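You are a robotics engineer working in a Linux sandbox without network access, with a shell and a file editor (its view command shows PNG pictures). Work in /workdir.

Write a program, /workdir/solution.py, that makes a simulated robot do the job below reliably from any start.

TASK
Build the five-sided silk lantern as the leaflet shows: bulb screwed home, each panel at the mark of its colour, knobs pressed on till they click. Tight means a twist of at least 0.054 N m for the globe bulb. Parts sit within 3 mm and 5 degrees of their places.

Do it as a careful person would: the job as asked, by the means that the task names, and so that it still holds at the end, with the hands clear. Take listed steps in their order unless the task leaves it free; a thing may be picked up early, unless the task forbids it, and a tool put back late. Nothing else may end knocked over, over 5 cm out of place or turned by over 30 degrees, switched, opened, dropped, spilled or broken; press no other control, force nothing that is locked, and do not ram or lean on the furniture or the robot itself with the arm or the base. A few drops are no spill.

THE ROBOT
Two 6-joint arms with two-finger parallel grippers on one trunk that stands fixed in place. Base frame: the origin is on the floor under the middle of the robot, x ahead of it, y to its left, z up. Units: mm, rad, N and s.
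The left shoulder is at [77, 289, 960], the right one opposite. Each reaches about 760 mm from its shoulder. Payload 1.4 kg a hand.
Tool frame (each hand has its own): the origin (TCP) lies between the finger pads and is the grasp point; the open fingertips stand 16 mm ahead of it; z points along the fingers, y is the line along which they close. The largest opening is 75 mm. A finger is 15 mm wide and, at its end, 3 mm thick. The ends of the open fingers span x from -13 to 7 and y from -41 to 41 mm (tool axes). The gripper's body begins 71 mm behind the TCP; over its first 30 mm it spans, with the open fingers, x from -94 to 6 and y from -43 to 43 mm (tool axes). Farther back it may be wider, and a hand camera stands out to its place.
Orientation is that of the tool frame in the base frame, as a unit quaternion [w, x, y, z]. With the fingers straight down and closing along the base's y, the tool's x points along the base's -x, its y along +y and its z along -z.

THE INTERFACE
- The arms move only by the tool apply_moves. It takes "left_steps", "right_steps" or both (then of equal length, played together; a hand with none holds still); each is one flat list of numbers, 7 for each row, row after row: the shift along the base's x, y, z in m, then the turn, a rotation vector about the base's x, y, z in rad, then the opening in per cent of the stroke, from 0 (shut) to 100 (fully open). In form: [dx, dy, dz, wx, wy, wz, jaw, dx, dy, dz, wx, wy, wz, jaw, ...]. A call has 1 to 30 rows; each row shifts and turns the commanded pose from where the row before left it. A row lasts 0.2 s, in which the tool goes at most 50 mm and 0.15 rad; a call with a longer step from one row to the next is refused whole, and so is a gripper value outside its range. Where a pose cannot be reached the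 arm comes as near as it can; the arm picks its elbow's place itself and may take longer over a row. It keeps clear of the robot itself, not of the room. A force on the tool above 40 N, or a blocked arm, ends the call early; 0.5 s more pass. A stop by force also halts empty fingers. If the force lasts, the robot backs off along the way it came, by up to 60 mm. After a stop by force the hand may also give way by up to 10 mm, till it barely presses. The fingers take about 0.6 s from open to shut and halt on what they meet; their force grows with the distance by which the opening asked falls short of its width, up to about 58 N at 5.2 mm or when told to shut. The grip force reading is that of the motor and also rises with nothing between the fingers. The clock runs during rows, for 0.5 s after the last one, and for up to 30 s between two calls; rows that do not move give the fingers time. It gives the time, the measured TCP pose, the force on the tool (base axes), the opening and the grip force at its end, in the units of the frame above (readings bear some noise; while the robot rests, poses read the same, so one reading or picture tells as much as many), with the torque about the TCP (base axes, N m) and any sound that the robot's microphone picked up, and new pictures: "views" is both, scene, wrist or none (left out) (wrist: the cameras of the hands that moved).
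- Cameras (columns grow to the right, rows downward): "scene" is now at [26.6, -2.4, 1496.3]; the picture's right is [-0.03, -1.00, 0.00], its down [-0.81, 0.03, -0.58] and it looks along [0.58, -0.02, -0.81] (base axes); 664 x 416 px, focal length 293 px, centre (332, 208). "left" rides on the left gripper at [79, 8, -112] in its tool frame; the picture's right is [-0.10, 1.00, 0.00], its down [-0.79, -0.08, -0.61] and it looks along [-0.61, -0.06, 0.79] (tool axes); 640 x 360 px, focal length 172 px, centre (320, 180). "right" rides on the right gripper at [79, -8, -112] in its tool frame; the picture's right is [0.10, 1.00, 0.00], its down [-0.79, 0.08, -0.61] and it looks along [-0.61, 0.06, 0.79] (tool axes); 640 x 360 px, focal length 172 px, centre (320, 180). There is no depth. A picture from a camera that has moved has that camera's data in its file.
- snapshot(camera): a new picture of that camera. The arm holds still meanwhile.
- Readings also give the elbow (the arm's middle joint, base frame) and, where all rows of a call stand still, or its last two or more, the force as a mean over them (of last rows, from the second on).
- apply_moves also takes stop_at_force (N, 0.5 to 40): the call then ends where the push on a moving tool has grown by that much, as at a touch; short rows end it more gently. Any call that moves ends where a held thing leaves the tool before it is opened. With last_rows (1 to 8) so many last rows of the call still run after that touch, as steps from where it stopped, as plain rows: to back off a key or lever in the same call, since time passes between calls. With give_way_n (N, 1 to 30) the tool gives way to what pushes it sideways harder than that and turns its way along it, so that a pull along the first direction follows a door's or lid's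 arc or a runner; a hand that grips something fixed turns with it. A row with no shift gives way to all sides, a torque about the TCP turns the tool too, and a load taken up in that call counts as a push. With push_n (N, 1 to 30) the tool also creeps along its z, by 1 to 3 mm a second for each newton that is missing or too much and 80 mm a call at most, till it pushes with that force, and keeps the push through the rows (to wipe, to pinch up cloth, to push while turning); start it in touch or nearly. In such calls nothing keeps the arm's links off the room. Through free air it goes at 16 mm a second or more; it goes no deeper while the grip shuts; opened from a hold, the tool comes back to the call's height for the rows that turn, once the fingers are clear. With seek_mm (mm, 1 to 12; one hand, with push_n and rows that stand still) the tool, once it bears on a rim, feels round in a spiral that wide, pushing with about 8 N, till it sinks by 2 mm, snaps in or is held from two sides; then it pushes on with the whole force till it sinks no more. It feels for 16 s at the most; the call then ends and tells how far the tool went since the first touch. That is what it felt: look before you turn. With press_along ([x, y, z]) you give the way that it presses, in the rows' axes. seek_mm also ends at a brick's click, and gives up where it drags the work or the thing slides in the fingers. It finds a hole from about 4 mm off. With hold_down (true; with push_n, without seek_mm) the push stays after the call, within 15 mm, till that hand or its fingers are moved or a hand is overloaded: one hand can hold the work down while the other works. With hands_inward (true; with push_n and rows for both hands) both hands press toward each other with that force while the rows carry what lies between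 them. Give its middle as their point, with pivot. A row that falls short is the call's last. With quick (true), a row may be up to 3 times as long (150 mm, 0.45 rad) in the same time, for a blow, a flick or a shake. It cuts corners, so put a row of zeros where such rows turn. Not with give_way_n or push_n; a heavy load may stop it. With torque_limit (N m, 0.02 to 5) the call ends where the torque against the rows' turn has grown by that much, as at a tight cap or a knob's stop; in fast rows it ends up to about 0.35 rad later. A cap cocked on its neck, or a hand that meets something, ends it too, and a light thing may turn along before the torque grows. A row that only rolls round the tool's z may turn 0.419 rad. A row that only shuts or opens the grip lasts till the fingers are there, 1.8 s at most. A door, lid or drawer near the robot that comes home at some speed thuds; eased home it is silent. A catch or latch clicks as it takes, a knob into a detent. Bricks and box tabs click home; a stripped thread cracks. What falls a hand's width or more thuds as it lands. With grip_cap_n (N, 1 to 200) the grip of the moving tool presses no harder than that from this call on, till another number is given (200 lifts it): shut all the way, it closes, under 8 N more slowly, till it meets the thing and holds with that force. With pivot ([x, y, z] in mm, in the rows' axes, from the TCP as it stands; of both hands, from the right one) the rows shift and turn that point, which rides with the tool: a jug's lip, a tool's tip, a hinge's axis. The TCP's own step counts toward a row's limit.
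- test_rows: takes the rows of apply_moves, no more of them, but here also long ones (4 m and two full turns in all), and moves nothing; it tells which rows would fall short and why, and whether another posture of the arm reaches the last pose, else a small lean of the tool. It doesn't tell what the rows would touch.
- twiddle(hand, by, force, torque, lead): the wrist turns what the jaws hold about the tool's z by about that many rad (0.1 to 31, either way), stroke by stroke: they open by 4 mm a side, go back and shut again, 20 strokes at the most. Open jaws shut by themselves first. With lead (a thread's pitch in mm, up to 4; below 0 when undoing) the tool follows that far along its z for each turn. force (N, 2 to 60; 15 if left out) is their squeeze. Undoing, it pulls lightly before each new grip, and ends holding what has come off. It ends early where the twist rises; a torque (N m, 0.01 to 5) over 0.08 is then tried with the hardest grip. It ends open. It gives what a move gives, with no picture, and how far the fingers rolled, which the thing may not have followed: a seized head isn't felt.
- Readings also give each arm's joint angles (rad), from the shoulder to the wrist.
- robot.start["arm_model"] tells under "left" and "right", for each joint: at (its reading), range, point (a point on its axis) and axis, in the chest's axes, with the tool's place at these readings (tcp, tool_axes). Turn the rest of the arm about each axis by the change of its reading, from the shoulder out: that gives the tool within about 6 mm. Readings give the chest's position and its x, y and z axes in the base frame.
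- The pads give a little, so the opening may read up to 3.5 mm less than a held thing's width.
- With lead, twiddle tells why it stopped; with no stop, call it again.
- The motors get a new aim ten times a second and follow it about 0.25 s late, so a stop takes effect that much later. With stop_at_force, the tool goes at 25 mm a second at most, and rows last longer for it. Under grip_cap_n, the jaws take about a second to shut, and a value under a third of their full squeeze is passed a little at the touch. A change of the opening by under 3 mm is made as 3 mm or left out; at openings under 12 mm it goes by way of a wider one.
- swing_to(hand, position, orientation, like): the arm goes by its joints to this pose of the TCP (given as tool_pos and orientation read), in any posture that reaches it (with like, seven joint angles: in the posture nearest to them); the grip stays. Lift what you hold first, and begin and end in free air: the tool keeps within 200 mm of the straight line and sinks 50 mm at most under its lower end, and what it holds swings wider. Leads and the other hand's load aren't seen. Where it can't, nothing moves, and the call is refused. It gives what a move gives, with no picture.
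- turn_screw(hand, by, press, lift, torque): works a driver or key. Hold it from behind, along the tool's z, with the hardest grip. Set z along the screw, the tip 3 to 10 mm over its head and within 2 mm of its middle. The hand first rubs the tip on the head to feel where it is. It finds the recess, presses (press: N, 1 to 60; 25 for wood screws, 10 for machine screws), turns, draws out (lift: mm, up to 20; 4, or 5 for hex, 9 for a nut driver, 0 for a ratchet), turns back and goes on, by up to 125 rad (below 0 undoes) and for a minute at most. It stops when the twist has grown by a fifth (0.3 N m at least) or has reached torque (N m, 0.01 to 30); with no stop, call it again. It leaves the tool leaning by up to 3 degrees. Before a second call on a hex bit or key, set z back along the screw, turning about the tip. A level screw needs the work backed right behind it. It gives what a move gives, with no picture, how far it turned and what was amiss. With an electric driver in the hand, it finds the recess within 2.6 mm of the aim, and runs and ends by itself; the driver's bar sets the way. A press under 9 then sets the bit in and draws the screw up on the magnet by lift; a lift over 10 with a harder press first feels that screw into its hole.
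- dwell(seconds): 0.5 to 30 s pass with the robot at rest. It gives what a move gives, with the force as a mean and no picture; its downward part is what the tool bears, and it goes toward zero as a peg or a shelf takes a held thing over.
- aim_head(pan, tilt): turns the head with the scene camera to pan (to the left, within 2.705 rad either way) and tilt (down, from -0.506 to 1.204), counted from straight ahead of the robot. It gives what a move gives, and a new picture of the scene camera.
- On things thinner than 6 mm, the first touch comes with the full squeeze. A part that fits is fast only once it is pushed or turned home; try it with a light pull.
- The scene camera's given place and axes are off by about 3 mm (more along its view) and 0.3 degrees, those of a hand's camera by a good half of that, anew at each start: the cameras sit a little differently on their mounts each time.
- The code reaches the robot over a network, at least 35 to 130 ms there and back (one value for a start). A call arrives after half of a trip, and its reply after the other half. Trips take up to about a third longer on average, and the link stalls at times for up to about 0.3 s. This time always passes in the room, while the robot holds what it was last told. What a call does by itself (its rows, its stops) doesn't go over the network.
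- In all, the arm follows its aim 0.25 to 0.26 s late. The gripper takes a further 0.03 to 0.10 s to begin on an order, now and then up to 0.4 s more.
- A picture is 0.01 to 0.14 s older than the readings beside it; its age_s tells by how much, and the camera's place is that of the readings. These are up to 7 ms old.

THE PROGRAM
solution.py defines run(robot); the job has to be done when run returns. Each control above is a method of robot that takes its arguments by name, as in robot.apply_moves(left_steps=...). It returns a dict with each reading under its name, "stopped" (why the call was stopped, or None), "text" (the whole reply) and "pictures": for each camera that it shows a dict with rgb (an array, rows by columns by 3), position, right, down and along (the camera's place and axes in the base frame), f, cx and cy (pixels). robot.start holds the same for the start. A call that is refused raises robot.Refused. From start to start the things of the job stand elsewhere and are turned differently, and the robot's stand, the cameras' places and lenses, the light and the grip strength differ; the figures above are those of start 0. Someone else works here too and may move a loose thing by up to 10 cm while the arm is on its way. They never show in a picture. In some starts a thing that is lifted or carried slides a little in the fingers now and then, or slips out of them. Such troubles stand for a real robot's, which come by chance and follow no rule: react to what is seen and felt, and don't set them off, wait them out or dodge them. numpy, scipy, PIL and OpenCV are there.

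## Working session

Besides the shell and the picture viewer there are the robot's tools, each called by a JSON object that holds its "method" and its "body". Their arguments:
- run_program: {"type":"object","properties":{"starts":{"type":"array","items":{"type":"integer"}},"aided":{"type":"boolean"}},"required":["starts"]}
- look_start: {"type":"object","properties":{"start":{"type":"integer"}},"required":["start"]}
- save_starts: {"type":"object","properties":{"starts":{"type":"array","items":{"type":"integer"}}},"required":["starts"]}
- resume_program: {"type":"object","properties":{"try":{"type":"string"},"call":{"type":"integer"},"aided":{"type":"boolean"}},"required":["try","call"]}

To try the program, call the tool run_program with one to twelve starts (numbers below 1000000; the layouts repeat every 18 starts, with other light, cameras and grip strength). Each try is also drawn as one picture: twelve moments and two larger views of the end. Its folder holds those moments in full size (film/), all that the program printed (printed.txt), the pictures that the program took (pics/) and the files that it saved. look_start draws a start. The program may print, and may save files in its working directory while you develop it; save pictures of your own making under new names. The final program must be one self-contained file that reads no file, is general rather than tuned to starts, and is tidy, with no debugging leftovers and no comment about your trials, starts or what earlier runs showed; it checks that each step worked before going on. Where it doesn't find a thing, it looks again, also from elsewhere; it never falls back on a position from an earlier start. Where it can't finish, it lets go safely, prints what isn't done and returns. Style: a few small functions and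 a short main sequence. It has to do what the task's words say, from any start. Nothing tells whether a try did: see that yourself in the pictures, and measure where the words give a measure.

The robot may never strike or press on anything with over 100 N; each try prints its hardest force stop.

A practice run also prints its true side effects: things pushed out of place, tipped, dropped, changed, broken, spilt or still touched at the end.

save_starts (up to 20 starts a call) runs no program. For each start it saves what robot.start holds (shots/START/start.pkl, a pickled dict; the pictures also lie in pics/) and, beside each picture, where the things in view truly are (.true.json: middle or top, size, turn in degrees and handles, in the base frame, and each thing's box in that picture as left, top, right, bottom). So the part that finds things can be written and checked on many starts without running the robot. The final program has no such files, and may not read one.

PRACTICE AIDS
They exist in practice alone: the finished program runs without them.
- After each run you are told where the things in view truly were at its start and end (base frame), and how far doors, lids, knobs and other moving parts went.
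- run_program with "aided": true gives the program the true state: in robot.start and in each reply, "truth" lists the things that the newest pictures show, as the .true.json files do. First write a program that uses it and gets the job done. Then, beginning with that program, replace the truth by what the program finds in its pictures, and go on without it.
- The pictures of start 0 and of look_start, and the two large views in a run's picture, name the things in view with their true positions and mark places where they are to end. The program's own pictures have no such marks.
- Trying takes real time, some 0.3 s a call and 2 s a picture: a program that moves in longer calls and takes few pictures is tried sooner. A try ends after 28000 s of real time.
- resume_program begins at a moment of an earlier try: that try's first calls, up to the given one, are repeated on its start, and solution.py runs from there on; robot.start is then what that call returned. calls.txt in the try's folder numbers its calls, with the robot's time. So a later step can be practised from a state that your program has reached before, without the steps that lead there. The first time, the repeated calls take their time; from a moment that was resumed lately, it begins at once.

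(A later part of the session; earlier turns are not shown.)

```bash
cd /workdir; cat src/p3* src/p4*
```

```text
# ---------------------------------------------------------------- the parts (origins on their undersides)

TABLE, DECK, SOCKET_TOP, HOLE_RADIUS = 740.0, 34.2, 60.0, 72.2
POST_HEIGHT, PIN_LENGTH, TENON_LENGTH = 111.7, 18.2, 14.0
PANEL_HEIGHT, RING_HEIGHT, GLOBE_HEIGHT, KNOB_HEIGHT = 110.0, 10.0, 44.5, 10.4
BULB_CAUGHT, BULB_HOME = 51.5, 46.0
KEY = np.array([[-5.4, -6.3, 0], [1.0, -6.3, 0], [8.35, 0, 0], [1.0, 6.3, 0], [-5.4, 6.3, 0]])


def corner(k):
    return turn(2, k * FIFTH) @ shift(HOLE_RADIUS, 0, DECK)


def side(k):
    """Frame in the middle between posts k and k + 1, with x along the side."""
    return turn(2, (k + 0.5) * FIFTH) @ shift(HOLE_RADIUS * math.cos(FIFTH / 2), 0, DECK) @ turn(2, math.pi / 2)


def base_shape():
    shape = Shape().face(polygon(5, 95.06, DECK), "wood")
    for k in range(5):
        shape.face([*polygon(5, 95.06, 16.3)[[k - 1, k]], DECK * UP + polygon(5, 95.06)[k]], "pine", sides=[0])
        shape.face(place(side(k), rectangle((-16, 16), (-16.6, -7.2))), "wood", cut_out=True, sides=(1, 2, 3))
        shape.face(place(corner(k), KEY), "wood", cut_out=True)
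    shape.body(np.r_[polygon(5, 95.06), polygon(5, 95.06, DECK)]).body(np.r_[polygon(5, 106), polygon(5, 106, 16)])
    return shape.turned((DECK, 18.5), (SOCKET_TOP + 1, 16))


def post_shape():
    shape, tip = Shape().cone((0, 11.3), (POST_HEIGHT, 11.3), "walnut", 4).rim(0, 11.3, "walnut", 56), POST_HEIGHT + PIN_LENGTH - 2.9
    shape.cone((POST_HEIGHT, 2.9), (tip, 2.9), "brass", 2).rim(POST_HEIGHT, 2.9, "brass", 16).ball(tip, 2.9, "brass")
    for groove, lip in itertools.product((-126, 126), (-1, 1)):
        strip = [[11.3, 0, 0], [11.3, lip, 0], [11.3, lip, POST_HEIGHT], [11.3, 0, POST_HEIGHT]]
        shape.face(place(turn(2, rad(groove + 12.8 * lip)), strip[::lip]), "walnut", 8, sides=[3])
    return shape.turned((-TENON_LENGTH, 6), (0, 6))


def ring_shape():
    shape = Shape()
    for hole in polygon(5, HOLE_RADIUS, RING_HEIGHT):
        shape.face(polygon(8, 3.9) + hole, "wood", cut_out=True)
    shape.plain = True
    for k in range(5):
        shape.prism(np.r_[polygon(5, 93.0)[[k - 1, k]], polygon(5, 50.2)[[k, k - 1]]], RING_HEIGHT, "pine")
    return shape


def bulb_shape(material):
    shape = Shape(plain=True).ball(GLOBE_HEIGHT, 20.5, material).cone((12.9, 9.8), (35, 17.8), material, 2.5)
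    return shape.rim(12.9, 9.8, material).turned((1.3, 6.65), (12.9, 6.65))


def panel_rack_shape():
    shape = Shape().prism(rectangle((-46, 46), (-95.7, 95.7)), 23, "pine")
    for y, end in itertools.product(range(-72, 73, 36), spins(2)):
        shape.face(place(end, rectangle((36, 46), (y - 3, y + 3), 23)), "pine", cut_out=True, sides=(0, 2))
        shape.face(place(end, [[46, y - 3, 6], [46, y + 3, 6], [46, y + 3, 23], [46, y - 3, 23]]), "pine", cut_out=True, sides=(0, 1, 3))
    return shape


def gripper_shape(opening):
    """The fingers and the body of a hand, in the tool frame."""
    shape = Shape().body(box_corners((-96, 10), (-50, 50), (-200, -68)))
    for sign in (-1, 1):
        sections = [box_corners((back, 7), sign * (opening / 2 + np.array(faces)), [z])
                    for z, back, faces in ((17, -9, (1, 3)), (-10, -26, (2, 9)), (-70, -94, (6, 26)))]
        shape.body(np.vstack(sections[:2])).body(np.vstack(sections[1:]))
    return shape


def finger_edges():
    """The outline of the open fingers as the hand's camera sees them."""
    edge = np.array([[-37.5, 37.5, -30.6], [-8.55, 37.5, 11.4], [6, 41.35, 12.4], [6, 43.95, -6.6], [6, 55.9, -36.6]])
    return Shape().face(edge[::-1], "black", 2, sides=(0, 1, 3)).face(edge * [1, -1, 1], "black", 2, sides=(0, 2, 3))


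def furniture_shape():
    """What stands round the work place, from the front left corner of the table's green top."""
    shape = Shape().body(box_corners((135, 700), (17, 600), (0, 122))).body(box_corners((290, 700), (60, 600), (0, 270)))
    return shape.body(box_corners((360, 700), (-495, -1500), (0, 270))).body(box_corners((0, 360), (-960, -1500), (0, 110)))


BASE, POST, RING, BULB = base_shape(), post_shape(), ring_shape(), bulb_shape("glass")
BARE_BULB = bulb_shape("any").cone((1.3, 6.65), (12, 6.65), "any", 2).rim(1.3, 6.65, "any")
HOLDER = Shape(plain=True).prism(polygon(20, 25), 15, "gold", 9)
KNOB = Shape(plain=True).ball(KNOB_HEIGHT, 9.9, "polish").cone((0, 6.5), (7, 9.25), "polish", 1.5).rim(0, 6.5, "polish")
PANELS = {colour: Shape(plain=True).prism(rectangle((-37, 37), (-2, 2)), PANEL_HEIGHT, colour, 4)
          for colour in (*COLOURS, "silk")}
LEAFLET = Shape().face([[0, 0, 0], [0, -425, 0], [155, -425, 260], [155, 0, 260]], "white", 6)
LEAFLET_STAND = Shape().body([[x, y, z] for y in (5, -430) for x, z in ((-5, 0), (145, 265), (300, 0), (300, 265))])
TABLE_TOP = Shape().face(rectangle((0, 330), (-700, 0)), "wood", 6, cut_out=True, sides=(2, 3))
TABLE_TOP.face(rectangle((327, 400), (-640, -502)), "white", 2, sides=(2, 3))
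POST_RACK = Shape().prism(rectangle((-27.5, 27.5), (-115, 115)), 30, "pine")
PANEL_RACK = panel_rack_shape()
LANTERN = Shape().body(np.r_[polygon(5, 106), polygon(5, 93, DECK + POST_HEIGHT + RING_HEIGHT + 2 * KNOB_HEIGHT)])
POST_BORES = [shift(0, 45 * k, 18) @ turn(2, math.pi) for k in range(2, -3, -1)]
PANEL_SLOTS = [shift(0, 36 * k, 6) for k in range(2, -3, -1)]
LYING_BULB = shift(z=5.5) @ turn(1, rad(70.5))

# How a sort of part is handled: tool poses in its frame; turns that leave it the same; the opening before the grip,
# the width in it and the squeeze; how far it is lifted; the height over its seat at which it starts to go in; the tip
# that goes in first; and how far off in the fingers the hand's own camera and the other hand's may find it, where they
# can tell (mm and degrees in the tool's axes).
Kind = namedtuple("Kind", "grasps turns opening width squeeze lift entry tip slip side_slip", defaults=(None, None))
BASES = Kind(hand_poses((0, 0, 55), range(0, 360, 12), range(0, 31, 10)), spins(1), 56, 31.5, 200, 0, 0, 0)
BULBS = Kind(np.array([grasp @ turn(2, rad(roll)) @ shift(z=-6) for roll in (0, -15, 15, -30, 30)
                       for grasp in hand_poses((0, 0, GLOBE_HEIGHT), [0], range(-100, 101, 10))]),
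             spins(24), 54, 38.3, 25, 50, 8.5, 0.0, (2.5, 1.5, 1.0, 2, 4, 2), (2, 1, 2, 1, 12, 1))
POSTS = Kind(hand_poses((0, 0, 100), range(0, 360, 6), range(0, 41, 10)),
             spins(1), 36, 21.6, 200, 50, TENON_LENGTH, -TENON_LENGTH, (2.5, 0.6, 0.2, 0.3, 4, 1), (4, 0.5, 4, 0.3, 4, 1))
SILKS = Kind(np.concatenate([hand_poses((x, 0, 92), [0], range(-10, 51, 10)) for x in (0, -10, 10)]),
             spins(2), 20, 3.0, 200, 100, POST_HEIGHT, 0.0, None, (5, 0.4, 5, 0.2, 4, 0.3))
RINGS = Kind(np.array([side(0) @ shift(z=-DECK + 2 + 6 * abs(pose[2, 0])) @ pose @ shift(z=-16)
                       for pose in hand_poses((0, 0, 0), (0, 180), range(-20, 31, 10))]),
             spins(5), 54, 33.6, 200, 40, PIN_LENGTH, 0.0, (2.5, 1.5, 2.5, 2, 6, 1.5))
KNOBS = Kind(hand_poses((0, 0, KNOB_HEIGHT), [0], range(-30, 41, 10)) @ shift(z=-10.5),
             spins(24), 34, 17.5, 200, 40, PIN_LENGTH - RING_HEIGHT, 0.0, (1.5, 0.6, 0.2, 0.2, 0.2, 0.1))


# ---------------------------------------------------------------- the arms

STIFFNESS = np.array([80, 80, 70, 12, 12, 10]) * 1e3
SLACK = np.array([[-7, -23, -19, -10, -9, -10], [7, 23, 12, 10, 9, 10]]) * 1e-3
BACKLASH = 2.2e-3
OFFSET_DOUBT = np.r_[np.radians([1.5, 2.0, 2.0, 3.0, 2.5, 2.5]), 5.0, 5.0, 4.0]
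STROKE = 75.0


class Setback(Exception):
    """A step did not work out; if that is because a thing was not found at its place, this names it."""

    def __init__(self, text, astray=None):
        super().__init__(text)
        self.astray = astray


class Arm:
    """An arm, steered by joint angles; what its camera sees corrects the offsets of its joint readings."""

    def __init__(self, robot, name):
        self.robot, self.name, self.side = robot, name, 1 if name == "left" else -1
        self.offsets, self.drift = np.zeros(9), OFFSET_DOUBT ** 2
        self.other = self.q = self.held = self.hold = self.planned_hold = self.hold_doubt = self.way_out = None
        self.read(robot.start)
        self.aim, self.push, self.jaw, self.adrift, self.clicked = self.q, 0.0, STROKE, True, False
        self.mount = inv(self.pose) @ Picture(robot.start["pictures"][name]).pose

    def call(self, control, **arguments):
        """Use a control and read both arms afresh, as even the one that rests creeps."""
        try:
            reply = getattr(self.robot, control)(**arguments)
        except self.robot.Refused as refusal:
            raise Setback("a call was refused: %s" % refusal)
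        self.read(reply)
        self.other.read(reply)
        self.clicked |= any(sound in str(reply.get("heard")) for sound in ("snap", "click"))

    def read(self, reply):
        value = {key[len(self.name) + 1:]: v for key, v in reply.items() if key.startswith(self.name)}
        q = np.array(value["joint angles"])[JOINTS]
        q += np.linalg.pinv(jacobian(self.side, q)[:3]) @ (value["tool_pos"] - forward(self.side, q)[:3, 3])
        if self.q is not None:
            q[0] = np.clip(self.q[0], q[0] - BACKLASH, q[0] + BACKLASH)
            moved = np.minimum(np.abs(q - self.q), 0.5)
            self.drift += np.r_[0.01 * moved + 0.0007 * (moved.max() > 0.002), np.full(3, 2.0 * moved.max())] ** 2
        self.q, self.opening, self.reply, self.picture = q, value["opening"], reply, None
        self.force, self.twist = np.array(value.get("mean force", value["wrist_force"])), value["wrist_torque"][2]
        self.correct(0.0)

    def correct(self, change):
        self.offsets = self.offsets + change
        if self.held:
            self.held.pose = self.pose @ self.hold

    @property
    def pose(self):
        return shift(*self.offsets[6:]) @ forward(self.side, self.q + self.offsets[:6])

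    @property
    def grips(self):
        """Whether the opening is that of the part that should be in the fingers."""
        return abs(self.opening - self.held.kind.width) < min(3.0, self.held.kind.width / 2)

    def posture(self, pose):
        return inverse(self.side, shift(*-self.offsets[6:]) @ pose) - self.offsets[:6]

    def play(self, aims, jaw=None, rest=1, **options):
        """Send postures as rows, split where they are too far apart, and then some rows of rest."""
        self.jaw = min(self.jaw if jaw is None else jaw, STROKE)
        aims = [self.aim, *np.clip(aims, LIMITS[0], LIMITS[1])]
        aims += aims[-1:] * rest
        rows = [[*twist * [1e-3, 1e-3, 1e-3, 1, 1, 1], self.jaw / STROKE * 100]
                for a, b in zip(aims, aims[1:]) for twist in self.steps(a, b)]
        self.aim = aims[-1]
        for first in range(0, len(rows), 30):
            steps = {self.name + "_steps": np.ravel(rows[first:first + 30]).tolist()}
            self.call("apply_moves", **steps, **options)
            if self.reply["stopped"] or "out of reach" in self.reply["text"]:
                for arm in (self, self.other):
                    arm.aim, arm.push, arm.adrift = arm.q, 0.0, True
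                raise Setback("the %s arm was stopped: %s" % (self.name, self.reply["stopped"] or "out of reach"))

    def steps(self, a, b):
        for count in itertools.count(1):
            poses = forward(self.side, np.linspace(a, b, count + 1))
            twists = np.array([twist_to(*pair) for pair in zip(poses, poses[1:])])
            if np.all(np.linalg.norm(twists.reshape(-1, 2, 3), axis=2) < [48, 0.14]):
                return twists

    def anchor(self):
        """If the commanded pose is not known, as after a stop, command the arm afresh to where it is."""
        if self.adrift:
            self.aim, self.push, pose = self.q, 0.0, forward(self.side, self.q)
            x, y, z, w = Rotation.from_matrix(pose[:3, :3]).as_quat()
            with contextlib.suppress(Setback):
                self.call("swing_to", hand=self.name, position=pose[:3, 3].tolist(), orientation=[w, x, y, z],
                          like=np.insert(self.q, 2, 0.0).tolist())
                self.adrift = False

    def follow(self, postures, push=0.0, **options):
        """Pass through the postures, leading each joint by its friction, and bearing down with a push (N)."""
        give = -jacobian(self.side, self.q)[2] / STIFFNESS
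        aims, lead, last = [], np.clip(self.aim - self.q - self.push * give, *(1.3 * SLACK)), self.q
        for q, force in zip(postures, np.linspace(self.push, push, 4)[1:].tolist() + [push] * len(postures)):
            step = q - last
            least = SLACK * np.interp(np.abs(step), (0.003, 0.015), (0.55, 0.9))
            lead = np.where(step > 3e-4, np.maximum(lead, least[1]), np.where(step < -3e-4, np.minimum(lead, least[0]), lead))
            aims.append(q + lead + force * give)
            last = q
        aims[-1], self.push = last + lead + push * give, push
        self.play(aims, **options)

    def glide(self, goal, step=15.0, **options):
        """Move the tool along a straight line."""
        start = self.pose
        twist = twist_to(start, goal)
        count = int(max(np.linalg.norm(twist[:3]), 250 * np.linalg.norm(twist[3:])) / step) + 1
        self.follow([self.posture(nudged(start, twist * (k + 1) / count)) for k in range(count)], **options)

    def aside(self, twists, point):
        """Postures that shift a point sideways and turn it about the vertical, with the light joints alone."""
        joints = [0, 3, 4, 5]
        weights = np.array([1, 1, 0.1, 15, 15, 60])
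        postures = np.tile(self.q, (len(twists), 1))
        postures[:, joints] += np.linalg.lstsq((self.sway(point)[:, joints].T * weights).T, (twists * weights).T, None)[0].T
        return postures

    def settle(self, goal, within=0.7, tip=np.zeros(3), tries=4, by_dip=False):
        """Repeat small sideways corrections until a point that rides with the tool is over its goal, or would dip onto it."""
        for _ in range(tries):
            miss, arc = twist_to(self.pose @ shift(*tip), goal @ shift(*tip)), self.sway(place(self.pose, tip))[:, 1]
            miss -= miss[2] * (arc / arc[2] if by_dip else np.eye(6)[2])
            if np.linalg.norm(miss[:2]) < within and abs(miss[5]) < 0.015 * within:
                return
            self.follow(self.aside(miss[None], place(self.pose, tip)))

    def dip(self, depth):
        """Lower or raise the tool by the shoulder alone; friction keeps the other joints just where they are."""
        goal, aim, self.push = self.pose[2, 3] - depth, self.q + 0.3 * (self.aim - self.q), 0.0
        aim[1] = self.q[1] + (0.02 if depth > 0 else -0.014)
        for _ in range(3):
            aim[1] += (goal - self.pose[2, 3]) / jacobian(self.side, self.q)[2, 1]
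            self.play(np.linspace(self.aim, aim, 4)[1:])
            if (self.pose[2, 3] - goal) * np.sign(depth) < 1.5 or self.force[2] * np.sign(depth) > 3.5:
                return

    def stir(self, goal, tip, radius, yaw, push):
        """Bear down lightly and move the tip round its goal in widening loops, so that it finds its hole."""
        phase = np.linspace(0, 1, 28)
        size = np.abs(np.sin(math.pi * phase ** 1.5)) ** 0.7
        loops = np.c_[radius * np.sin(22 * phase), radius * np.sin(17 * phase + 1), np.zeros((28, 3)), yaw * np.sin(13 * phase)]
        miss = twist_to(self.pose @ shift(*tip), goal @ shift(*tip)) * [1, 1, 0, 0, 0, 1]
        self.follow(self.aside(miss + size[:, None] * loops, place(self.pose, tip)), push)

    def bear(self, push):
        self.follow([self.q] * 4, push, rest=2)

    def grip(self, opening, **options):
        self.play([self.aim], jaw=opening, rest=4, **options)

    def withdraw(self):
        """Leave a tight place by the way that was noted on going in."""
        way_out, self.way_out = self.way_out, None
        if way_out is not None:
            self.glide(way_out, 12)

    def look(self):
        self.picture = self.picture or Picture(self.robot.snapshot(camera=self.name)["pictures"][self.name])
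        self.picture.pose = self.pose @ self.mount
        return self.picture

    def calibrate(self):
        """Learn just how the camera sits on the hand, from where it sees the open fingers."""
        picture = self.look()
        fit = locate(picture, (), finger_edges(), self.pose, spread((1.5, 1.5, 1.5, 0.12, 0.12, 0.12), picture.pose, self.pose), 0.7)
        if fit.share > 0.35:
            self.mount = inv(fit.pose) @ picture.pose

    def sway(self, point):
        """How a change of the offsets moves a frame at this point that rides with the tool."""
        rates = np.c_[jacobian(self.side, self.q + self.offsets[:6]), np.eye(6, 3)]
        return np.r_[rates[:3] + np.cross(rates[3:].T, point - self.pose[:3, 3]).T, rates[3:]]
```

```bash
cd /workdir; cat src/p5* src/p6* src/p7*
```

```text
# ---------------------------------------------------------------- the room, and ways through it

# Balls that cover an arm: the link that carries each, its centre there and its radius.
ARM_BALLS = np.array([[2, 10, 0, 20, 55], [2, 120, 0, 60, 40], [2, 185, 0, 60, 40], [3, 0, 0, 0, 42], [4, 48, 0, 0, 38], [4, -20, 0, 0, 34],
                      [6, -44, 0, -135, 38], [6, 35, 0, -122, 26], [6, 84, 0, -120, 28],
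                      *[[6, x, y, -92, 24] for x in (-74, -44, -14) for y in (-28, 28)]])
# Sections of a finger: height in the tool frame, thickness, and where its back edge is.
FINGER = ((14.5, 3, -6), (8, 4.5, -9), (0, 6, -14), (-10, 8.5, -21), (-20, 12, -32), (-32, 17, -45), (-48, 23, -62))
FINGERTIP = np.array([[-7.0, 0, 16], [6, 0, 16]])
# The robot keeps these wider balls off its trunk.
GUARD_BALLS = np.array([[3, 0, 0, 0, 50], [4, -15, 0, 0, 34], [6, 83, 0, -118, 30],
                        *[[6, x, sign * y, z, r] for sign in (-1, 1)
                          for x, y, z, r in ((-11, 39, -49, 34), (-70, 31, -65, 42), (0, 22, 14, 18))]])
TRUNK = Shape().body(box_corners((-300, 160), (-430, 430), (600, 860)))
for y in (-300, 300):
    TRUNK.body(np.r_[polygon(12, 58, 800), polygon(12, 58, 1015)] + [60, y, 0])


# How far a thing may be from where it is thought to be: mm and degrees, along and about its own level axes.
FIRM, LOOSE, SEATED = (0.7, 0.7, 0.05, 0.02, 0.02, 0.4), (4, 4, 0.1, 0.05, 0.05, 2), (0.7, 0.7, 1.0, 1.2, 1.2, 0.5)
DRAGGED, ANY_SLIP = (4, 4, 2, 2.5, 2.5, 12), (5, 0.4, 5, 0.2, 4, 0.3)


class Thing:
    """Something in the room. It may stand on another thing; a part also has a kind, and is seated once built in."""

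    def __init__(self, name, shape, pose, play=LOOSE, kind=None, on=None):
        self.name, self.shape, self.pose, self.play, self.kind, self.on = name, shape, pose, play, kind, on
        self.racked, self.seated = on is not None, False
        self.unfound = self.origin = self.whereabouts

    @property
    def whereabouts(self):
        return self.pose, self.play, self.on

    @whereabouts.setter
    def whereabouts(self, values):
        self.pose, self.play, self.on = values

    @property
    def root(self):
        return self.on.root if self.on else self

    def doubt(self, play=None):
        return spread(play or self.play, upright(self.pose[:3, 3], heading(self.pose[:3, 1]) - math.pi / 2))


def arm_balls(opening, load=()):
    """Balls that cover an arm with its fingers, and the points of a load in the tool frame."""
    fingers = [[6, x, sign * (opening + thick) / 2, z, thick / 2]
               for z, thick, back in FINGER for x in np.linspace(back, 6 - thick / 2, 3) for sign in (-1, 1)]
    return np.array([*ARM_BALLS, *fingers, *[[6, *point, 2] for point in load]])


def carried(arm, postures, balls, offsets):
    """Centres and radii of an arm's balls in these postures."""
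    frames = np.stack(links(arm.side, postures + offsets[:6]), -3)[..., balls[:, 0].astype(int), :3, :]
    return np.einsum("...ij,...j", frames, np.c_[balls[:, 1:4], np.ones(len(balls))]) + offsets[6:], balls[:, 4]


def bulk(arm):
    """The room that an arm takes up, and needs for going down."""
    centres, radii = carried(arm, arm.q, arm_balls(arm.opening), arm.offsets)
    points = np.vstack([centres + (radii[:, None] + 28) * way for way in unit(box_corners(*[(-1, 0, 1)] * 3))])
    return Thing("arm", Shape().body(np.r_[points, points - 140 * UP]), np.eye(4))


class Room:
    """The two arms, of which one works while the other is parked or looks on, the loose things and the furniture."""

    def __init__(self, robot):
        self.robot, self.things, self.furniture, self.blanks = robot, [], [], []
        self.left, self.right = self.arms = Arm(robot, "left"), Arm(robot, "right")
        self.left.other, self.right.other = self.right, self.left
        self.parked, self.watched, self.doubt = set(), None, np.zeros((24, 24))
        self.whim, self.random = 0.0, np.random.default_rng(0)

    def add(self, *details, **more):
        self.things.append(Thing(*details, **more))
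        return self.things[-1]

    def family(self, thing):
        return [thing] + [rider for other in self.things if other.on is thing for rider in self.family(other)]

    def whole(self, thing, members=None):
        return Group(*[(member.shape, inv(thing.pose) @ member.pose) for member in members or self.family(thing)])

    def move(self, thing, pose):
        change = pose @ inv(thing.pose)
        for member in self.family(thing):
            member.pose = change @ member.pose

    def solids(self, *but, grow=0.7):
        """What may block a camera's view: the things and the hands."""
        hands = [gripper_shape(arm.opening + 1).solids(arm.pose, 1.0) for arm in self.arms]
        return sum([thing.shape.solids(thing.pose, grow) for thing in self.things if thing not in but] + hands, [])

    def see(self, arm, thing, play=None):
        """Find a thing near its place in the hand's picture; a Kalman filter shares the surprise between it and the arms."""
        if play or thing is not self.watched:
            self.watched, self.doubt = thing, block_diag(self.doubt[:18, :18], thing.doubt(play))
        self.doubt += block_diag(np.diag(np.r_[self.left.drift, self.right.drift]), 0.04 * thing.doubt())
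        self.left.drift[:] = self.right.drift[:] = 0
        shows = np.hstack([-each.sway(thing.pose[:3, 3]) * (each is arm) for each in self.arms] + [np.eye(6)])
        firm = [member for member in self.family(thing) if member is thing or member.play[3] < 2.5]
        total, before = shows @ self.doubt @ shows.T, arm.pose
        fit = locate(arm.look(), self.solids(*firm), self.whole(thing, firm), thing.pose, total)
        if fit.good:
            gain = self.doubt @ shows.T @ np.linalg.inv(total)
            for each, change in zip(self.arms, np.split(gain[:18] @ twist_to(thing.pose, fit.pose), 2)):
                each.correct(change)
            self.doubt -= gain @ (total - fit.covariance) @ gain.T
            self.move(thing, arm.pose @ inv(before) @ fit.pose)
        return fit.good

    def see_held(self, arm, looker, slip):
        """Follow the held part's pose in the fingers; a jump is believed only where it suits the picture much better."""
        part = arm.held
        scene, doubt = (looker.look(), self.solids(part)), spread(slip, arm.pose, part.pose)
        if part.kind is BULBS and looker is not arm:
            starts = arm.pose @ turn(1, np.radians(range(-24, 25, 4))) @ arm.hold
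            fits = [Fit(*scene, BARE_BULB, part.pose, doubt, start, (3, 2, 1.5, 1.5)) for start in starts]
        else:
            fits = [Fit(*scene, part.shape, part.pose, doubt / 12, reaches=(2.5, 2, 1.5)),
                    locate(*scene, part.shape, part.pose, doubt, tries=3)]
        fit = max(fits, key=lambda fit: fit.share - 0.04 * min(np.linalg.norm(twist_to(fit.pose, part.pose)), 3))
        found = fit.share > 0.35 and fit.count > 10
        if found:
            part.pose, arm.hold = fit.pose, inv(arm.pose) @ fit.pose
            arm.hold_doubt = np.linalg.inv(fit.information + np.linalg.inv(spread(ANY_SLIP, arm.pose, part.pose)))
        return found

    def clearance(self, arm, postures, opening, load=(), but=(), also=()):
        """For each posture, the gap between the arm and all else; the fingertips may come down to the table."""
        centres, radii = carried(arm, postures, arm_balls(opening, load), arm.offsets)
        gaps = centres[..., 2] - TABLE + np.where(radii < 4, 12, 0)
        for thing in (*self.things, *self.furniture, *also):
            if thing not in but and thing is not arm.held:
                gaps = np.minimum(gaps, thing.shape.distance(thing.pose, centres))
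        guards, widths = carried(arm, postures, GUARD_BALLS, np.zeros(9))
        return np.minimum((gaps - radii).min(-1), (TRUNK.distance(np.eye(4), guards) - widths).min(-1))

    def cost(self, arm, tools, opening, care=4.0, **obstacles):
        """How awkward tool poses are: leaning, near a joint's limit or near things; infinite where impossible.

        A little whim after a setback keeps the next try from being just the same."""
        postures = arm.posture(tools)
        cost = 1 + tools[..., 2, 2] + (0.06 / np.maximum(leeway(postures) - 0.05, 1e-6)) ** 2
        fair = cost < 6
        if fair.any():
            cost[fair] += (care / np.maximum(self.clearance(arm, postures[fair], opening, **obstacles), 1e-6)) ** 2
        return np.where(cost < 12, cost + self.whim * self.random.random(cost.shape), np.inf)

    def waypoints(self, arm, ends):
        """Batches of postures to pass through: first some above and behind both ends, then ever wider scattered ones."""
        clear = [inverse(arm.side, raised(pose, rise) @ shift(z=-back)) for pose in forward(arm.side, ends)
                 for rise in (0, 60, 130, 200) for back in (0, 80)]
        clear += [end - [0, rise, 0, 0, 0, 0] for end in ends for rise in (0.15, 0.3, 0.5)]
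        yield np.array([[swing, *q[1:]] for q in clear for swing in ends[:, 0]])
        for scatter in (0.12, 0.25, 0.4, 0.6):
            yield ends[0] + self.random.uniform(-0.1, 1.1, (100, 1)) * (ends[1] - ends[0]) + self.random.normal(0, scatter, (100, 6))

    def route(self, arm, goal, margin):
        """Postures that lead to the goal posture past everything, from a roadmap that is checked as needed."""
        load = place(arm.hold, arm.held.shape.filling()) if arm.held else ()
        opening = max(arm.opening, 0 if arm.held else arm.jaw)
        also = [bulk(other) for other in self.arms if other is not arm and other.name not in self.parked]
        nodes = ends = np.array([arm.q, goal])
        at_ends, blocked = self.clearance(arm, ends, opening, load, also=also) - 1.5, set()

        def free(postures):
            allowed = (at_ends + 2.5 * margin * np.abs(postures[:, None] - ends).max(-1)).min(1)
            return self.clearance(arm, postures, opening, load, also=also) > np.minimum(allowed, margin)

        for fresh in self.waypoints(arm, ends):
            nodes = np.r_[nodes, fresh[(leeway(fresh) > 0.05) & free(fresh)]]
            lengths = np.linalg.norm((nodes[:, None] - nodes) * [1, 1, 1, 0.5, 0.5, 0.25], axis=2) + 0.15
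            for _ in range(80):
                tolls = 0.1 * np.bincount([node for edge in blocked for node in edge], minlength=len(nodes))
                for a, b in blocked:
                    lengths[a, b] = lengths[b, a] = np.inf
                before, path = dijkstra(lengths + tolls, indices=1, return_predecessors=True)[1], [0]
                while path[-1] != 1 and before[path[-1]] >= 0:
                    path.append(before[path[-1]])
                if path[-1] != 1:
                    break
                bad = [(a, b) for a, b in zip(path, path[1:])
                       if not free(np.linspace(nodes[a], nodes[b], int(lengths[a, b] / 0.025))).all()]
                if not bad:
                    return nodes[path[1:]]
                blocked.update(bad)
        return None

    def go(self, arm, pose, jaw=None):
        """Take the tool to a pose in free air, with the other arm out of the way."""
        self.park(arm.other)
        self.travel(arm, pose, jaw)

    def park(self, arm):
        if arm.name not in self.parked:
            self.travel(arm, hand_pose((225, 470 * arm.side, 990), 0))
            self.parked.add(arm.name)

    def travel(self, arm, pose, jaw=None):
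        arm.jaw, arm.way_out, goal = arm.jaw if jaw is None else jaw, None, arm.posture(pose)
        arm.anchor()
        for margin in (16.0, 8.0) if leeway(goal) > 0 else ():
            path = self.route(arm, goal, margin)
            if path is not None:
                self.parked.discard(arm.name)
                return arm.follow([q for q in path for _ in range(2)][:-1])
        raise Setback("no way for the %s arm" % arm.name)


# ---------------------------------------------------------------- finding the parts

AWAY = upright((5000, 0, TABLE))
CLEAR = {"base": 0.25, "ring": 0.35, "panel rack": 0.05, "post rack": 0.12, "bulb": 0.25, "holder": 0.12, "knob": 0.27}
WARY = 1.5
Find = namedtuple("Find", "clarity pose")


def stock(room):
    """Enter all the things of the job, as yet far away."""
    room.base = room.add("base", BASE, AWAY, FIRM, BASES)
    room.ring = room.add("ring", RING, AWAY, kind=RINGS)
    rack = room.add("panel rack", PANEL_RACK, AWAY)
    room.panels = [room.add("panel", PANELS["silk"], AWAY @ slot, (0.5, 1, 0.3, 3, 0.2, 1), SILKS, rack) for slot in PANEL_SLOTS]
    rack = room.add("post rack", POST_RACK, AWAY)
    room.posts = [room.add("post", POST, AWAY @ bore, (1, 1, 0.3, 2, 2, 1), POSTS, rack) for bore in POST_BORES]
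    room.bulb = room.add("bulb", BULB, AWAY @ LYING_BULB, (5, 5, 0.2, 0.1, 0.5, 8), BULBS)
    room.holder = room.add("holder", HOLDER, AWAY)
    room.knobs = [room.add("knob", KNOB, AWAY, kind=KNOBS) for _ in range(5)]


def missing(room):
    return [thing for thing in room.things if thing.on is None and thing.pose[0, 3] > 2000]


def head_picture(room, pan=0.0, tilt=1.0):
    for arm in room.arms:
        room.park(arm)
    return Picture(room.robot.aim_head(pan=pan, tilt=tilt)["pictures"]["scene"])


def best_fit(picture, shape, poses, others=(), blanks=()):
    """The best pose near any of these, and how clearly the shape shows there; places that drew a blank count for less."""
    found = [Find(0.0, AWAY)]
    for pose in poses:
        fit = locate(picture, others, shape, pose, spread((5, 5, 0.1, 0.05, 0.05, 4)), 0.7, 2)
        outline = shape.outline(fit.pose, picture.eye, others)
        clarity = fit.share * scores(picture, outline, fit.pose[:3, 3], np.zeros((1, 6)), (1.5, 2.5))[0]
        found.append(Find(clarity * 0.7 ** sum(near(fit.pose, blank, 12, 360) for blank in blanks), fit.pose))
    return max(found, key=lambda find: find.clarity)


def find_table(room, picture):
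    """Find the leaflet, and from it the table's corner and the furniture."""
    cells = [upright((x, y, TABLE), rad(yaw)) for x in range(350, 900, 100) for y in range(50, 750, 100)
             for yaw in range(-18, 19, 6)]
    leaflet = best_fit(picture, LEAFLET, scan(picture, LEAFLET, cells, 10)[:4]).pose
    room.table = locate(picture, TRUNK.solids(np.eye(4), 5), TABLE_TOP, leaflet @ shift(-342, 25), spread((12, 15, 0.1, 0.05, 0.05, 2))).pose
    room.furniture += [Thing("leaflet", LEAFLET_STAND, leaflet), Thing("furniture", furniture_shape(), room.table)]


def table_gaps(room, points, but=()):
    """How far points on the table are from its edges and from other things."""
    x, y, _ = np.moveaxis(place(inv(room.table), points), -1, 0)
    gaps = [thing.shape.distance(thing.pose, points + 8 * UP) for thing in room.things + room.furniture if thing not in but]
    return np.min([*gaps, x + 22, 18 - y], 0)


def spot(room, thing, picture):
    """Search the free and open part of the work place for a thing."""
    def allowed(cell, shifts):
        middles = place(cell, np.mean(thing.shape.corners, 0)) + shifts
        return (table_gaps(room, middles * [1, 1, 0] + TABLE * UP, family) > 12) & ~hidden(middles, picture.eye, known)

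    rest = shift(*-thing.pose[:2, 3]) @ thing.pose
    yaws = range(0, 360, 12) if rest[2, 2] < 0.9 else [0] if thing.shape in (KNOB, HOLDER) else range(-35, 36, 7)
    family = room.family(thing)
    known = room.solids(*family, *[other for other in room.things if other.root in missing(room)], grow=5)
    shape, others = room.whole(thing), room.solids(*family) + TRUNK.solids(np.eye(4))
    cells = [upright(place(room.table, (x, y, -TABLE)), rad(yaw)) @ rest
             for x in range(30, 400, 100) for y in range(-30, -1000, -100) for yaw in yaws]
    step = 4 if np.ptp(thing.shape.corners) < 100 else 8
    return best_fit(picture, shape, scan(picture, shape, cells, step, others, allowed)[:5], others, room.blanks)


def believe(room, thing, find, caution=1.0):
    """Take a find for the thing's place if it is clear enough."""
    clear = find.clarity > caution * CLEAR[thing.name]
    if clear and not near(find.pose, thing.pose, 10, 4):
        room.move(thing, find.pose)
    return clear


def colour_votes(picture, patches):
    """How much each patch of points looks like each of the five colours."""
    pixels = picture.pixels(np.array(patches))
    return np.array([picture.likeness(LAYER[colour], pixels).mean(1) for colour in COLOURS]).T


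def matched(votes):
    return [COLOURS[k] for k in linear_sum_assignment(np.sqrt(votes), maximize=True)[1]]


def survey(room):
    """Find the furniture and the loose things; the base and the racks have to be known before the hands go near."""
    picture = head_picture(room)
    if not room.things:
        find_table(room, picture)
        stock(room)
    for thing in missing(room):
        if not believe(room, thing, spot(room, thing, picture)) and thing.name in ("base", "panel rack", "post rack"):
            search(room, thing)


# ---------------------------------------------------------------- choosing an arm and a grasp

STAND_OFF, HOVER, DETOUR = 55.0, 28.0, 2.5
Move = namedtuple("Move", "cost arm grasp start end")


def holding_costs(room, arm, part, poses, grasps, lift):
    """How awkward it is to take or leave a part, for each of its poses and each grasp."""
    kind, tools = part.kind, poses[:, None] @ grasps
    costs = np.zeros(tools.shape[:2])
    yielding = [panel for panel in room.panels if kind is SILKS and not panel.seated]
    for poses, opening, most in ((raised(tools, lift), kind.width, np.inf), (tools, kind.opening, np.inf),
                                 (tools, kind.width, np.inf), (tools @ shift(z=-STAND_OFF), kind.opening, np.inf),
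                                 (raised(tools, lift + 20), kind.width, 3.0)):
        fair = np.isfinite(costs)
        costs[fair] += np.minimum(room.cost(arm, poses[fair], opening, but=[part, *yielding]), most) / 4
    return costs


def best_move(room, part, start, ends, entry=0.0):
    """The least awkward way to take a part from its pose to one of the ends in one grasp, or in the one it is held in."""
    moves, kind, holders = [], part.kind, [arm for arm in room.arms if arm.held is part]
    ends = (np.reshape(ends, (-1, 1, 4, 4)) @ kind.turns).reshape(-1, 4, 4)
    for arm in holders or room.arms:
        grasps = inv(arm.hold)[None] if holders else kind.grasps
        picks = np.zeros((1, 1)) if holders else holding_costs(room, arm, part, start @ kind.turns, grasps, kind.lift)
        puts = holding_costs(room, arm, part, ends, grasps, entry + 8)
        costs = picks.min(0) + puts.min(0)
        k = costs.argmin()
        moves.append(Move(costs[k], arm, grasps[k], start @ kind.turns[picks[:, k].argmin()], ends[puts[:, k].argmin()]))
    return min(moves, key=lambda move: move.cost)


def stops(room, part):
    """Poses in which a part can be left to be taken anew: turned where it stands, or on open table between the arms."""
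    if part.racked:
        return [part.pose @ turn(2, rad(angle)) for angle in (-90, -60, 60, 90) if part.kind is POSTS and part.on]
    points, chosen = box_corners(range(230, 580, 20), range(-160, 500, 20), [TABLE]), []
    gaps = table_gaps(room, points, [part]) - np.ptp(part.shape.corners) / 2
    costs = np.hypot(points[:, 0], np.abs(points[:, 1]) + 300) - 4 * np.minimum(gaps, 45)
    for k in costs.argsort():
        if gaps[k] > 10 and all(np.linalg.norm(points[k] - other) > 90 for other in chosen):
            chosen.append(points[k])
    rest = part.unfound[0]
    rest = shift(*-place(rest, np.mean(part.shape.corners, 0))[:2]) @ rest
    return [upright((*point[:2], 0), rad(yaw)) @ rest
            for point in chosen[:4] for yaw in range(0, 360, 60 if part.kind is BULBS else 360)]


def next_move(room, part, seats):
    """The move to a seat if one grasp will do, else the move to a stop on the way."""
    direct = best_move(room, part, part.pose, seats, part.kind.entry)
    ways = [(direct.cost, direct)]
    for stop in stops(room, part) if direct.cost > DETOUR + 1 else []:
        first = best_move(room, part, part.pose, stop)
        ways.append((DETOUR + first.cost + best_move(room, part, stop, seats, part.kind.entry).cost, first))
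    cost, move = min(ways, key=lambda way: way[0])
    if cost == np.inf:
        raise Setback("no grasp takes the %s to its place" % part.name, None if move.arm.held else part)
    return move, move is direct


def crowds(room, pose):
    """Whether the finished lantern, in this pose, would keep the hands from a knob."""
    scene = {"but": room.things, "also": [Thing("lantern", LANTERN, pose)]}
    grips = [(knob.pose @ KNOBS.turns)[:, None] @ KNOBS.grasps for knob in room.knobs if near(knob.pose, pose, 240, 360)]
    return any(min(room.cost(arm, tools, KNOBS.opening, **scene).min() for arm in room.arms) > 1.5 for tools in grips)


def mark(room, panel):
    return side(room.marks.index(panel.name.split()[0]))


def panel_costs(room, pose):
    """How awkward it would be to set each panel, with the base in this pose and the posts in it."""
    then = copy.copy(room)
    then.things = [thing for thing in room.things if thing not in room.posts]
    then.things += [Thing("post", POST, pose @ corner(k)) for k in range(5)]
    return [best_move(then, panel, panel.pose, pose @ mark(room, panel), SILKS.entry).cost for panel in room.panels]


def slides(room, facing):
    """Costs and ends of the free slides that leave the base at this angle to the right shoulder, best first.

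    The right arm should reach all the base's sides, and the left all its corners."""
    here, shares = room.base.pose[:3, 3], np.linspace(0.2, 1, 9)
    edge = np.vstack([np.linspace(*polygon(5, 106)[[k - 1, k]], 9) for k in range(5)])
    points = box_corners(range(280, 560, 8), range(-220, 120, 8), [TABLE])
    points = np.r_[[here], points[table_gaps(room, points, [room.base]) > 65]]
    right, left = (np.linalg.norm(points[:, :2] - shoulder(side)[:2], axis=1) for side in (-1, 1))
    costs = np.maximum(right - 345, 0) + 0.7 * np.maximum(left - 510, 0) + 0.1 * np.linalg.norm(points - here, axis=1)
    for point, cost in zip(points[costs.argsort()], np.sort(costs)):
        swing = wrapped(heading(shoulder(-1) - point) + facing - heading(room.base.pose[:3, 0]))
        if abs(swing) < rad(105):
            poses = np.array([nudged(room.base.pose, share * np.r_[point - here, 0, 0, swing]) for share in shares])
            gaps = table_gaps(room, place(poses, edge), [room.base]).min(1)
            if np.all(gaps > 12 * shares) and not crowds(room, poses[-1]):
                yield cost / 50 + abs(swing), poses[-1]


def work_place(room):
    """Where the base is best slid to. An arm cannot lean towards a side that lies square to it, so none may."""
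    def awkwardness(option):
        cost, pose = option
        return cost + np.minimum([panel_costs(room, pose @ turn(2, rad(off))) for off in (-3, 3)], 10).sum()

    options = [(6.0, room.base.pose)]
    for k, angle in itertools.product(range(5), (-27, -20, 20, 27)):
        options += itertools.islice(slides(room, k * FIFTH + rad(angle)), 1)
    return min(options, key=awkwardness)[1]
```

```bash
cd /workdir; cat src/p8*
```

```text
# ---------------------------------------------------------------- handling the parts

PECKS, SPOTS = 10, box_corners(np.arange(-5, 5.1, 0.5), np.arange(-5, 5.1, 0.5), [0])


def sight(room, arm, thing, play=None):
    if not room.see(arm, thing, play):
        raise Setback("the %s is not where it was" % thing.name, thing)


def view(room, arm, point, distance, yaws=range(0, 360, 15)):
    """Take a hand to where its camera looks down on a point."""
    tools = hand_poses(point, yaws, range(0, 41, 10)) @ shift(z=-distance)
    room.go(arm, tools[room.cost(arm, tools, arm.opening, 20.0).argmin()])


def search(room, thing):
    """Look for a thing with the head and, until it shows beyond doubt, with the hands from several places."""
    finds = [spot(room, thing, head_picture(room))]
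    for x, y in ((230, 180), (230, 0), (380, 250), (230, -180), (380, -100), (330, -380)):
        if believe(room, thing, finds[-1], WARY):
            return
        arm = room.left if y >= 0 else room.right
        with contextlib.suppress(Setback):
            view(room, arm, (x, y, TABLE), 170)
        finds.append(spot(room, thing, arm.look()))
    if not believe(room, thing, max(finds, key=lambda find: find.clarity)):
        room.blanks.clear()
        raise Setback("the %s is nowhere to be seen" % thing.name)


def size_up(room, bulb):
    """From afar or from its end a lying bulb is little more than its globe: look straight down to see how it points."""
    globe = place(bulb.pose, GLOBE_HEIGHT * UP)
    arm = room.left if globe[1] > 0 else room.right
    tools = hand_poses(globe, range(0, 360, 15), range(0, 41, 10))[:, None] @ turn(2, np.radians(range(-100, 101, 25)))
    tools = tools.reshape(-1, 4, 4) @ shift(-40, 0, -70)
    steepness = unit(place(tools, arm.mount[:3, 3]) - globe)[:, 2]
    room.go(arm, tools[np.argmin(room.cost(arm, tools, arm.opening, 15.0) - 5 * steepness)])
    believe(room, bulb, spot(room, bulb, arm.look()))
    sight(room, arm, bulb, bulb.play)


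def look_on(room, arm):
    """A hand sees a tall part only end on: bring the other one to where it sees the part's side, and what lies below."""
    other, frame = arm.other, upright(arm.held.pose[:3, 3], heading(arm.pose[:3, 1]) - math.pi / 2)
    angles, downs, distances = box_corners(np.radians([*range(-45, 46, 15), *range(135, 226, 15)]), (0.2, 0.6), (190, 240)).T
    eyes = place(frame, np.c_[np.sin(angles), np.cos(angles), downs] * (distances / np.hypot(1, downs))[:, None])
    tools = hand_poses((0, 0, 0), range(0, 360, 15), range(0, 51, 10))
    tools = np.array([shift(*eye) for eye in eyes])[:, None] @ tools @ shift(*-other.mount[:3, 3])
    points = place(inv(tools), place(frame, box_corners((-45, 0, 45), [0], (-110, -40, 30, 110))))
    ahead = place(inv(other.mount), points)
    blocked = hidden(points.reshape(-1, 3), other.mount[:3, 3], gripper_shape(other.opening).solids(np.eye(4), 3))
    seen = np.all(np.abs(ahead[..., :2]) < ahead[..., 2:] * [1.6, 0.95], -1) & ~blocked.reshape(points.shape[:-1])
    costs = 8 * (1 - seen.mean(-1)) + (2 * np.sin(angles) ** 2 + distances / 100)[:, None]
    fair = seen.mean(-1) > 0.7
    costs = costs[fair] + room.cost(other, tools[fair], other.opening, 30.0, also=[bulk(arm)])
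    for k in costs.argsort()[:min(3, np.isfinite(costs).sum())]:
        if room.route(other, other.posture(tools[fair][k]), 16.0) is not None:
            return room.travel(other, tools[fair][k])


def approach(room, arm, part, grasp, distance, must_see):
    if part.on:
        sight(room, arm, part.on)
    if must_see:
        sight(room, arm, part)
    else:
        room.see(arm, part)
    goal = part.pose @ grasp @ shift(z=-distance)
    arm.glide(goal, 12 if distance else 6)
    arm.settle(goal, 1.5 if distance else 1.0)


def feel_table(arm):
    """Touch the table with the fingertips, which tells the hand's height better than the sight of a small thing."""
    for _ in range(3):
        before = arm.pose[2, 3]
        arm.dip(7)
        if arm.pose[2, 3] > before - 5:
            arm.correct(np.eye(9)[8] * (TABLE - place(arm.pose, FINGERTIP)[:, 2].min()))
            return arm.dip(-5)


def close_in(room, arm, part, grasp):
    """Bring the open hand to a grasp, given in the part's frame, looking at the part on the way."""
    room.go(arm, part.pose @ grasp @ shift(z=-STAND_OFF), part.kind.opening)
    arm.way_out = arm.pose
    for distance in (38.0, 0.0):
        approach(room, arm, part, grasp, distance, must_see=part.kind is not SILKS)
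    if part.kind is KNOBS and not part.on:
        feel_table(arm)
        approach(room, arm, part, grasp, 0.0, must_see=False)


def take(room, part, move):
    arm, kind = move.arm, part.kind
    part.pose = move.start
    close_in(room, arm, part, move.grasp)
    error = twist_to(np.eye(4), inv(part.pose @ move.grasp) @ arm.pose)
    arm.grip(0, grip_cap_n=kind.squeeze)
    part.origin, arm.clicked = part.whereabouts, False
    arm.held, arm.hold = part, inv(move.grasp @ nudged(np.eye(4), error * [1, 0, 1, 0, 1, 0]))
    if not arm.grips:
        arm.held = None
        raise Setback("the fingers missed the %s" % part.name)
    arm.way_out = raised(arm.pose, kind.entry + 8 if part.play is SEATED else kind.lift)


def let_go(arm, kind):
    arm.held, arm.way_out = None, arm.pose @ shift(z=-STAND_OFF)
    arm.grip(kind.opening)
    arm.withdraw()


def take_aim(room, arm, host=None, most_turn=8):
    """See afresh where the host is and how the part sits in the fingers, with the other hand too if it looks on."""
    kind, arm.hold_doubt = arm.held.kind, spread(ANY_SLIP, arm.pose, arm.held.pose)
    if not arm.grips:
        raise Setback("the %s has slipped out" % arm.held.name)
    if host:
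        sight(room, arm, host)
    if kind.slip and not room.see_held(arm, arm, kind.slip):
        room.see_held(arm, arm, 2.5 * np.array(kind.slip))
    if host and arm.other.name not in room.parked and room.see(arm.other, host):
        room.see_held(arm, arm.other, kind.side_slip)
    if not near(arm.hold, arm.planned_hold, np.inf, most_turn):
        raise Setback("the %s has turned in the fingers" % arm.held.name)


def height(arm, seat):
    return arm.held.pose[2, 3] - seat[2, 3]


def feel_tip(arm, seat):
    """The held part's tip rests on its seat's rim: correct the part's pose in the way that the picture left open."""
    part = arm.held.pose
    rates = np.r_[UP, np.cross(part[:3, 2] * arm.held.kind.tip, UP)]
    leaning = arm.hold_doubt @ rates
    gap = np.clip(arm.held.kind.entry - height(arm, seat), -3, 3)
    arm.held.pose = nudged(part, 0.8 * gap * leaning / (rates @ leaning))
    arm.hold = inv(arm.pose) @ arm.held.pose


def peck(arm, seat, belief):
    """Set the held part's tip down where its way in most likely is; if it doesn't go in there, that grows less likely."""
    kind, spot = arm.held.kind, SPOTS[belief.argmax()]
    arm.settle(seat @ shift(*spot + kind.entry * UP) @ inv(arm.hold), 0.6, place(arm.hold, kind.tip * UP), 7, True)
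    arm.dip(height(arm, seat) - kind.entry + 2)
    landing = place(inv(seat) @ arm.held.pose, kind.tip * UP)
    arm.dip(6)
    if height(arm, seat) < kind.entry - 4.5:
        return True
    feel_tip(arm, seat)
    trail = np.linspace(landing, place(inv(seat) @ arm.held.pose, kind.tip * UP), 8)
    belief *= 1 - 0.85 * np.exp(-((SPOTS - trail[:, None])[..., :2] ** 2).sum(2).min(0) / 1.5)
    arm.dip(height(arm, seat) - kind.entry - 3)
    return False


def sink(arm, seat):
    """Lower the held part all the way into its seat, stirring where it catches."""
    catches = 0
    while catches < 3:
        before = height(arm, seat)
        arm.glide(raised(seat, max(before - 30, -2)) @ inv(arm.hold), 6)
        if np.linalg.norm(twist_to(seat, arm.held.pose)[:2]) > 7:
            break
        if height(arm, seat) < 2 or before - 2 < height(arm, seat) < max(5, arm.held.kind.entry / 10):
            return True
        if height(arm, seat) > before - 2:
            arm.stir(raised(seat, before) @ inv(arm.hold), np.zeros(3), 3, rad(2), 4)
            catches += 1
    return arm.clicked


def enter(room, arm, host, at, hover):
    """Peck at the seat until the held part goes in; after every few pecks in vain, rise and take a better aim."""
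    kind, across = arm.held.kind, (inv(host.pose @ at) @ arm.pose)[:3, 1]
    belief = np.exp(-((SPOTS ** 2).sum(1) + (SPOTS @ across) ** 2) / 7)
    for attempt in range(PECKS):
        arm.way_out = raised(host.pose @ at, kind.entry + 6) @ inv(arm.hold)
        arm.glide(arm.way_out, 6)
        blocked = arm.force[2] > 3.0
        if not blocked:
            take_aim(room, arm, host)
            if peck(arm, host.pose @ at, belief):
                arm.held.origin = host.pose @ at, SEATED, host
                if sink(arm, host.pose @ at):
                    return
        if blocked or attempt % 3 == 1:
            arm.withdraw()
            arm.glide(hover(), 8)
            if kind.side_slip and arm.other.name in room.parked:
                look_on(room, arm)
                belief = belief ** 0.3
            take_aim(room, arm, host)
            arm.settle(hover(), 1.5)
    raise Setback("the %s does not go in" % arm.held.name)


def put(room, arm, host, at, entry):
    """Carry the held part to a pose in the host's frame, or in the room's if there is no host, and set it in."""
    def tool(up, aside=0.0):
        return raised((host.pose if host else np.eye(4)) @ at, entry + up) @ shift(y=aside) @ inv(arm.hold)

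    arm.withdraw()
    arm.held.on = None
    take_aim(room, arm)
    hovers = [(HOVER, 0), *itertools.product((HOVER, 19, 10), (-22, 22))]
    best = np.argmin(room.cost(arm, np.array([tool(*hover) for hover in hovers]), arm.opening) + [0, 1, 1, 2, 2, 3, 3])
    room.go(arm, tool(*hovers[best]))
    if host and arm.held.kind is BULBS:
        look_on(room, arm)
    take_aim(room, arm, host)
    arm.settle(tool(*hovers[best]), 1.5)
    if host:
        enter(room, arm, host, at, lambda: tool(*hovers[best]))
    else:
        sink(arm, at)


def swivel(arm, end):
    """Turn the held part where it stands."""
    arm.glide(raised(end, 1.5) @ inv(arm.hold), 20)
    arm.settle(raised(end, 1.5) @ inv(arm.hold), 1.0)


def bring(room, part, host, seats):
    """Take a part to the handiest of these seats on the host, leaving it on the way if need be; the hand keeps hold of it."""
    if part.root in missing(room):
        search(room, part.root)
    for _ in range(3):
        if part.kind is BULBS and not (part.on or room.left.held or room.right.held):
            size_up(room, part)
        move, direct = next_move(room, part, host.pose @ seats)
        arm, at = move.arm, inv(host.pose) @ move.end
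        arm.planned_hold = inv(move.grasp)
        if not arm.held:
            take(room, part, move)
        if direct:
            put(room, arm, host, at, part.kind.entry)
            return arm, at
        if part.racked:
            swivel(arm, move.end)
        else:
            put(room, arm, None, move.end, 0.0)
            part.play = part.unfound[1]
        let_go(arm, part.kind)
    raise Setback("the %s cannot be taken to its place" % part.name)


def nestle(arm):
    arm.bear(3.0)
    arm.bear(0.0)


def press(arm):
    """Press the held knob down harder and harder, until it clicks or the arm can do no more."""
    with contextlib.suppress(Setback):
        for push in range(8, 27, 3):
            if not arm.clicked:
                arm.bear(push)
    arm.anchor()
    arm.bear(0.0)


def build_in(room, part, host, seats, finish=nestle):
    """Set a part into one of the seats, let go of it, and see that it stays there."""
    arm, at = bring(room, part, host, np.array(seats))
    finish(arm)
    let_go(arm, part.kind)
    part.whereabouts = host.pose @ at, SEATED, host
    if not arm.clicked:
        sight(room, arm, room.base)
        seen = room.see(arm, part) or part.kind is SILKS
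        if part.kind is KNOBS or not (seen and near(host.pose @ at, part.pose, 3, 5)):
            raise Setback("the %s is not home" % part.name)
    part.pose, part.seated = host.pose @ at, True
```

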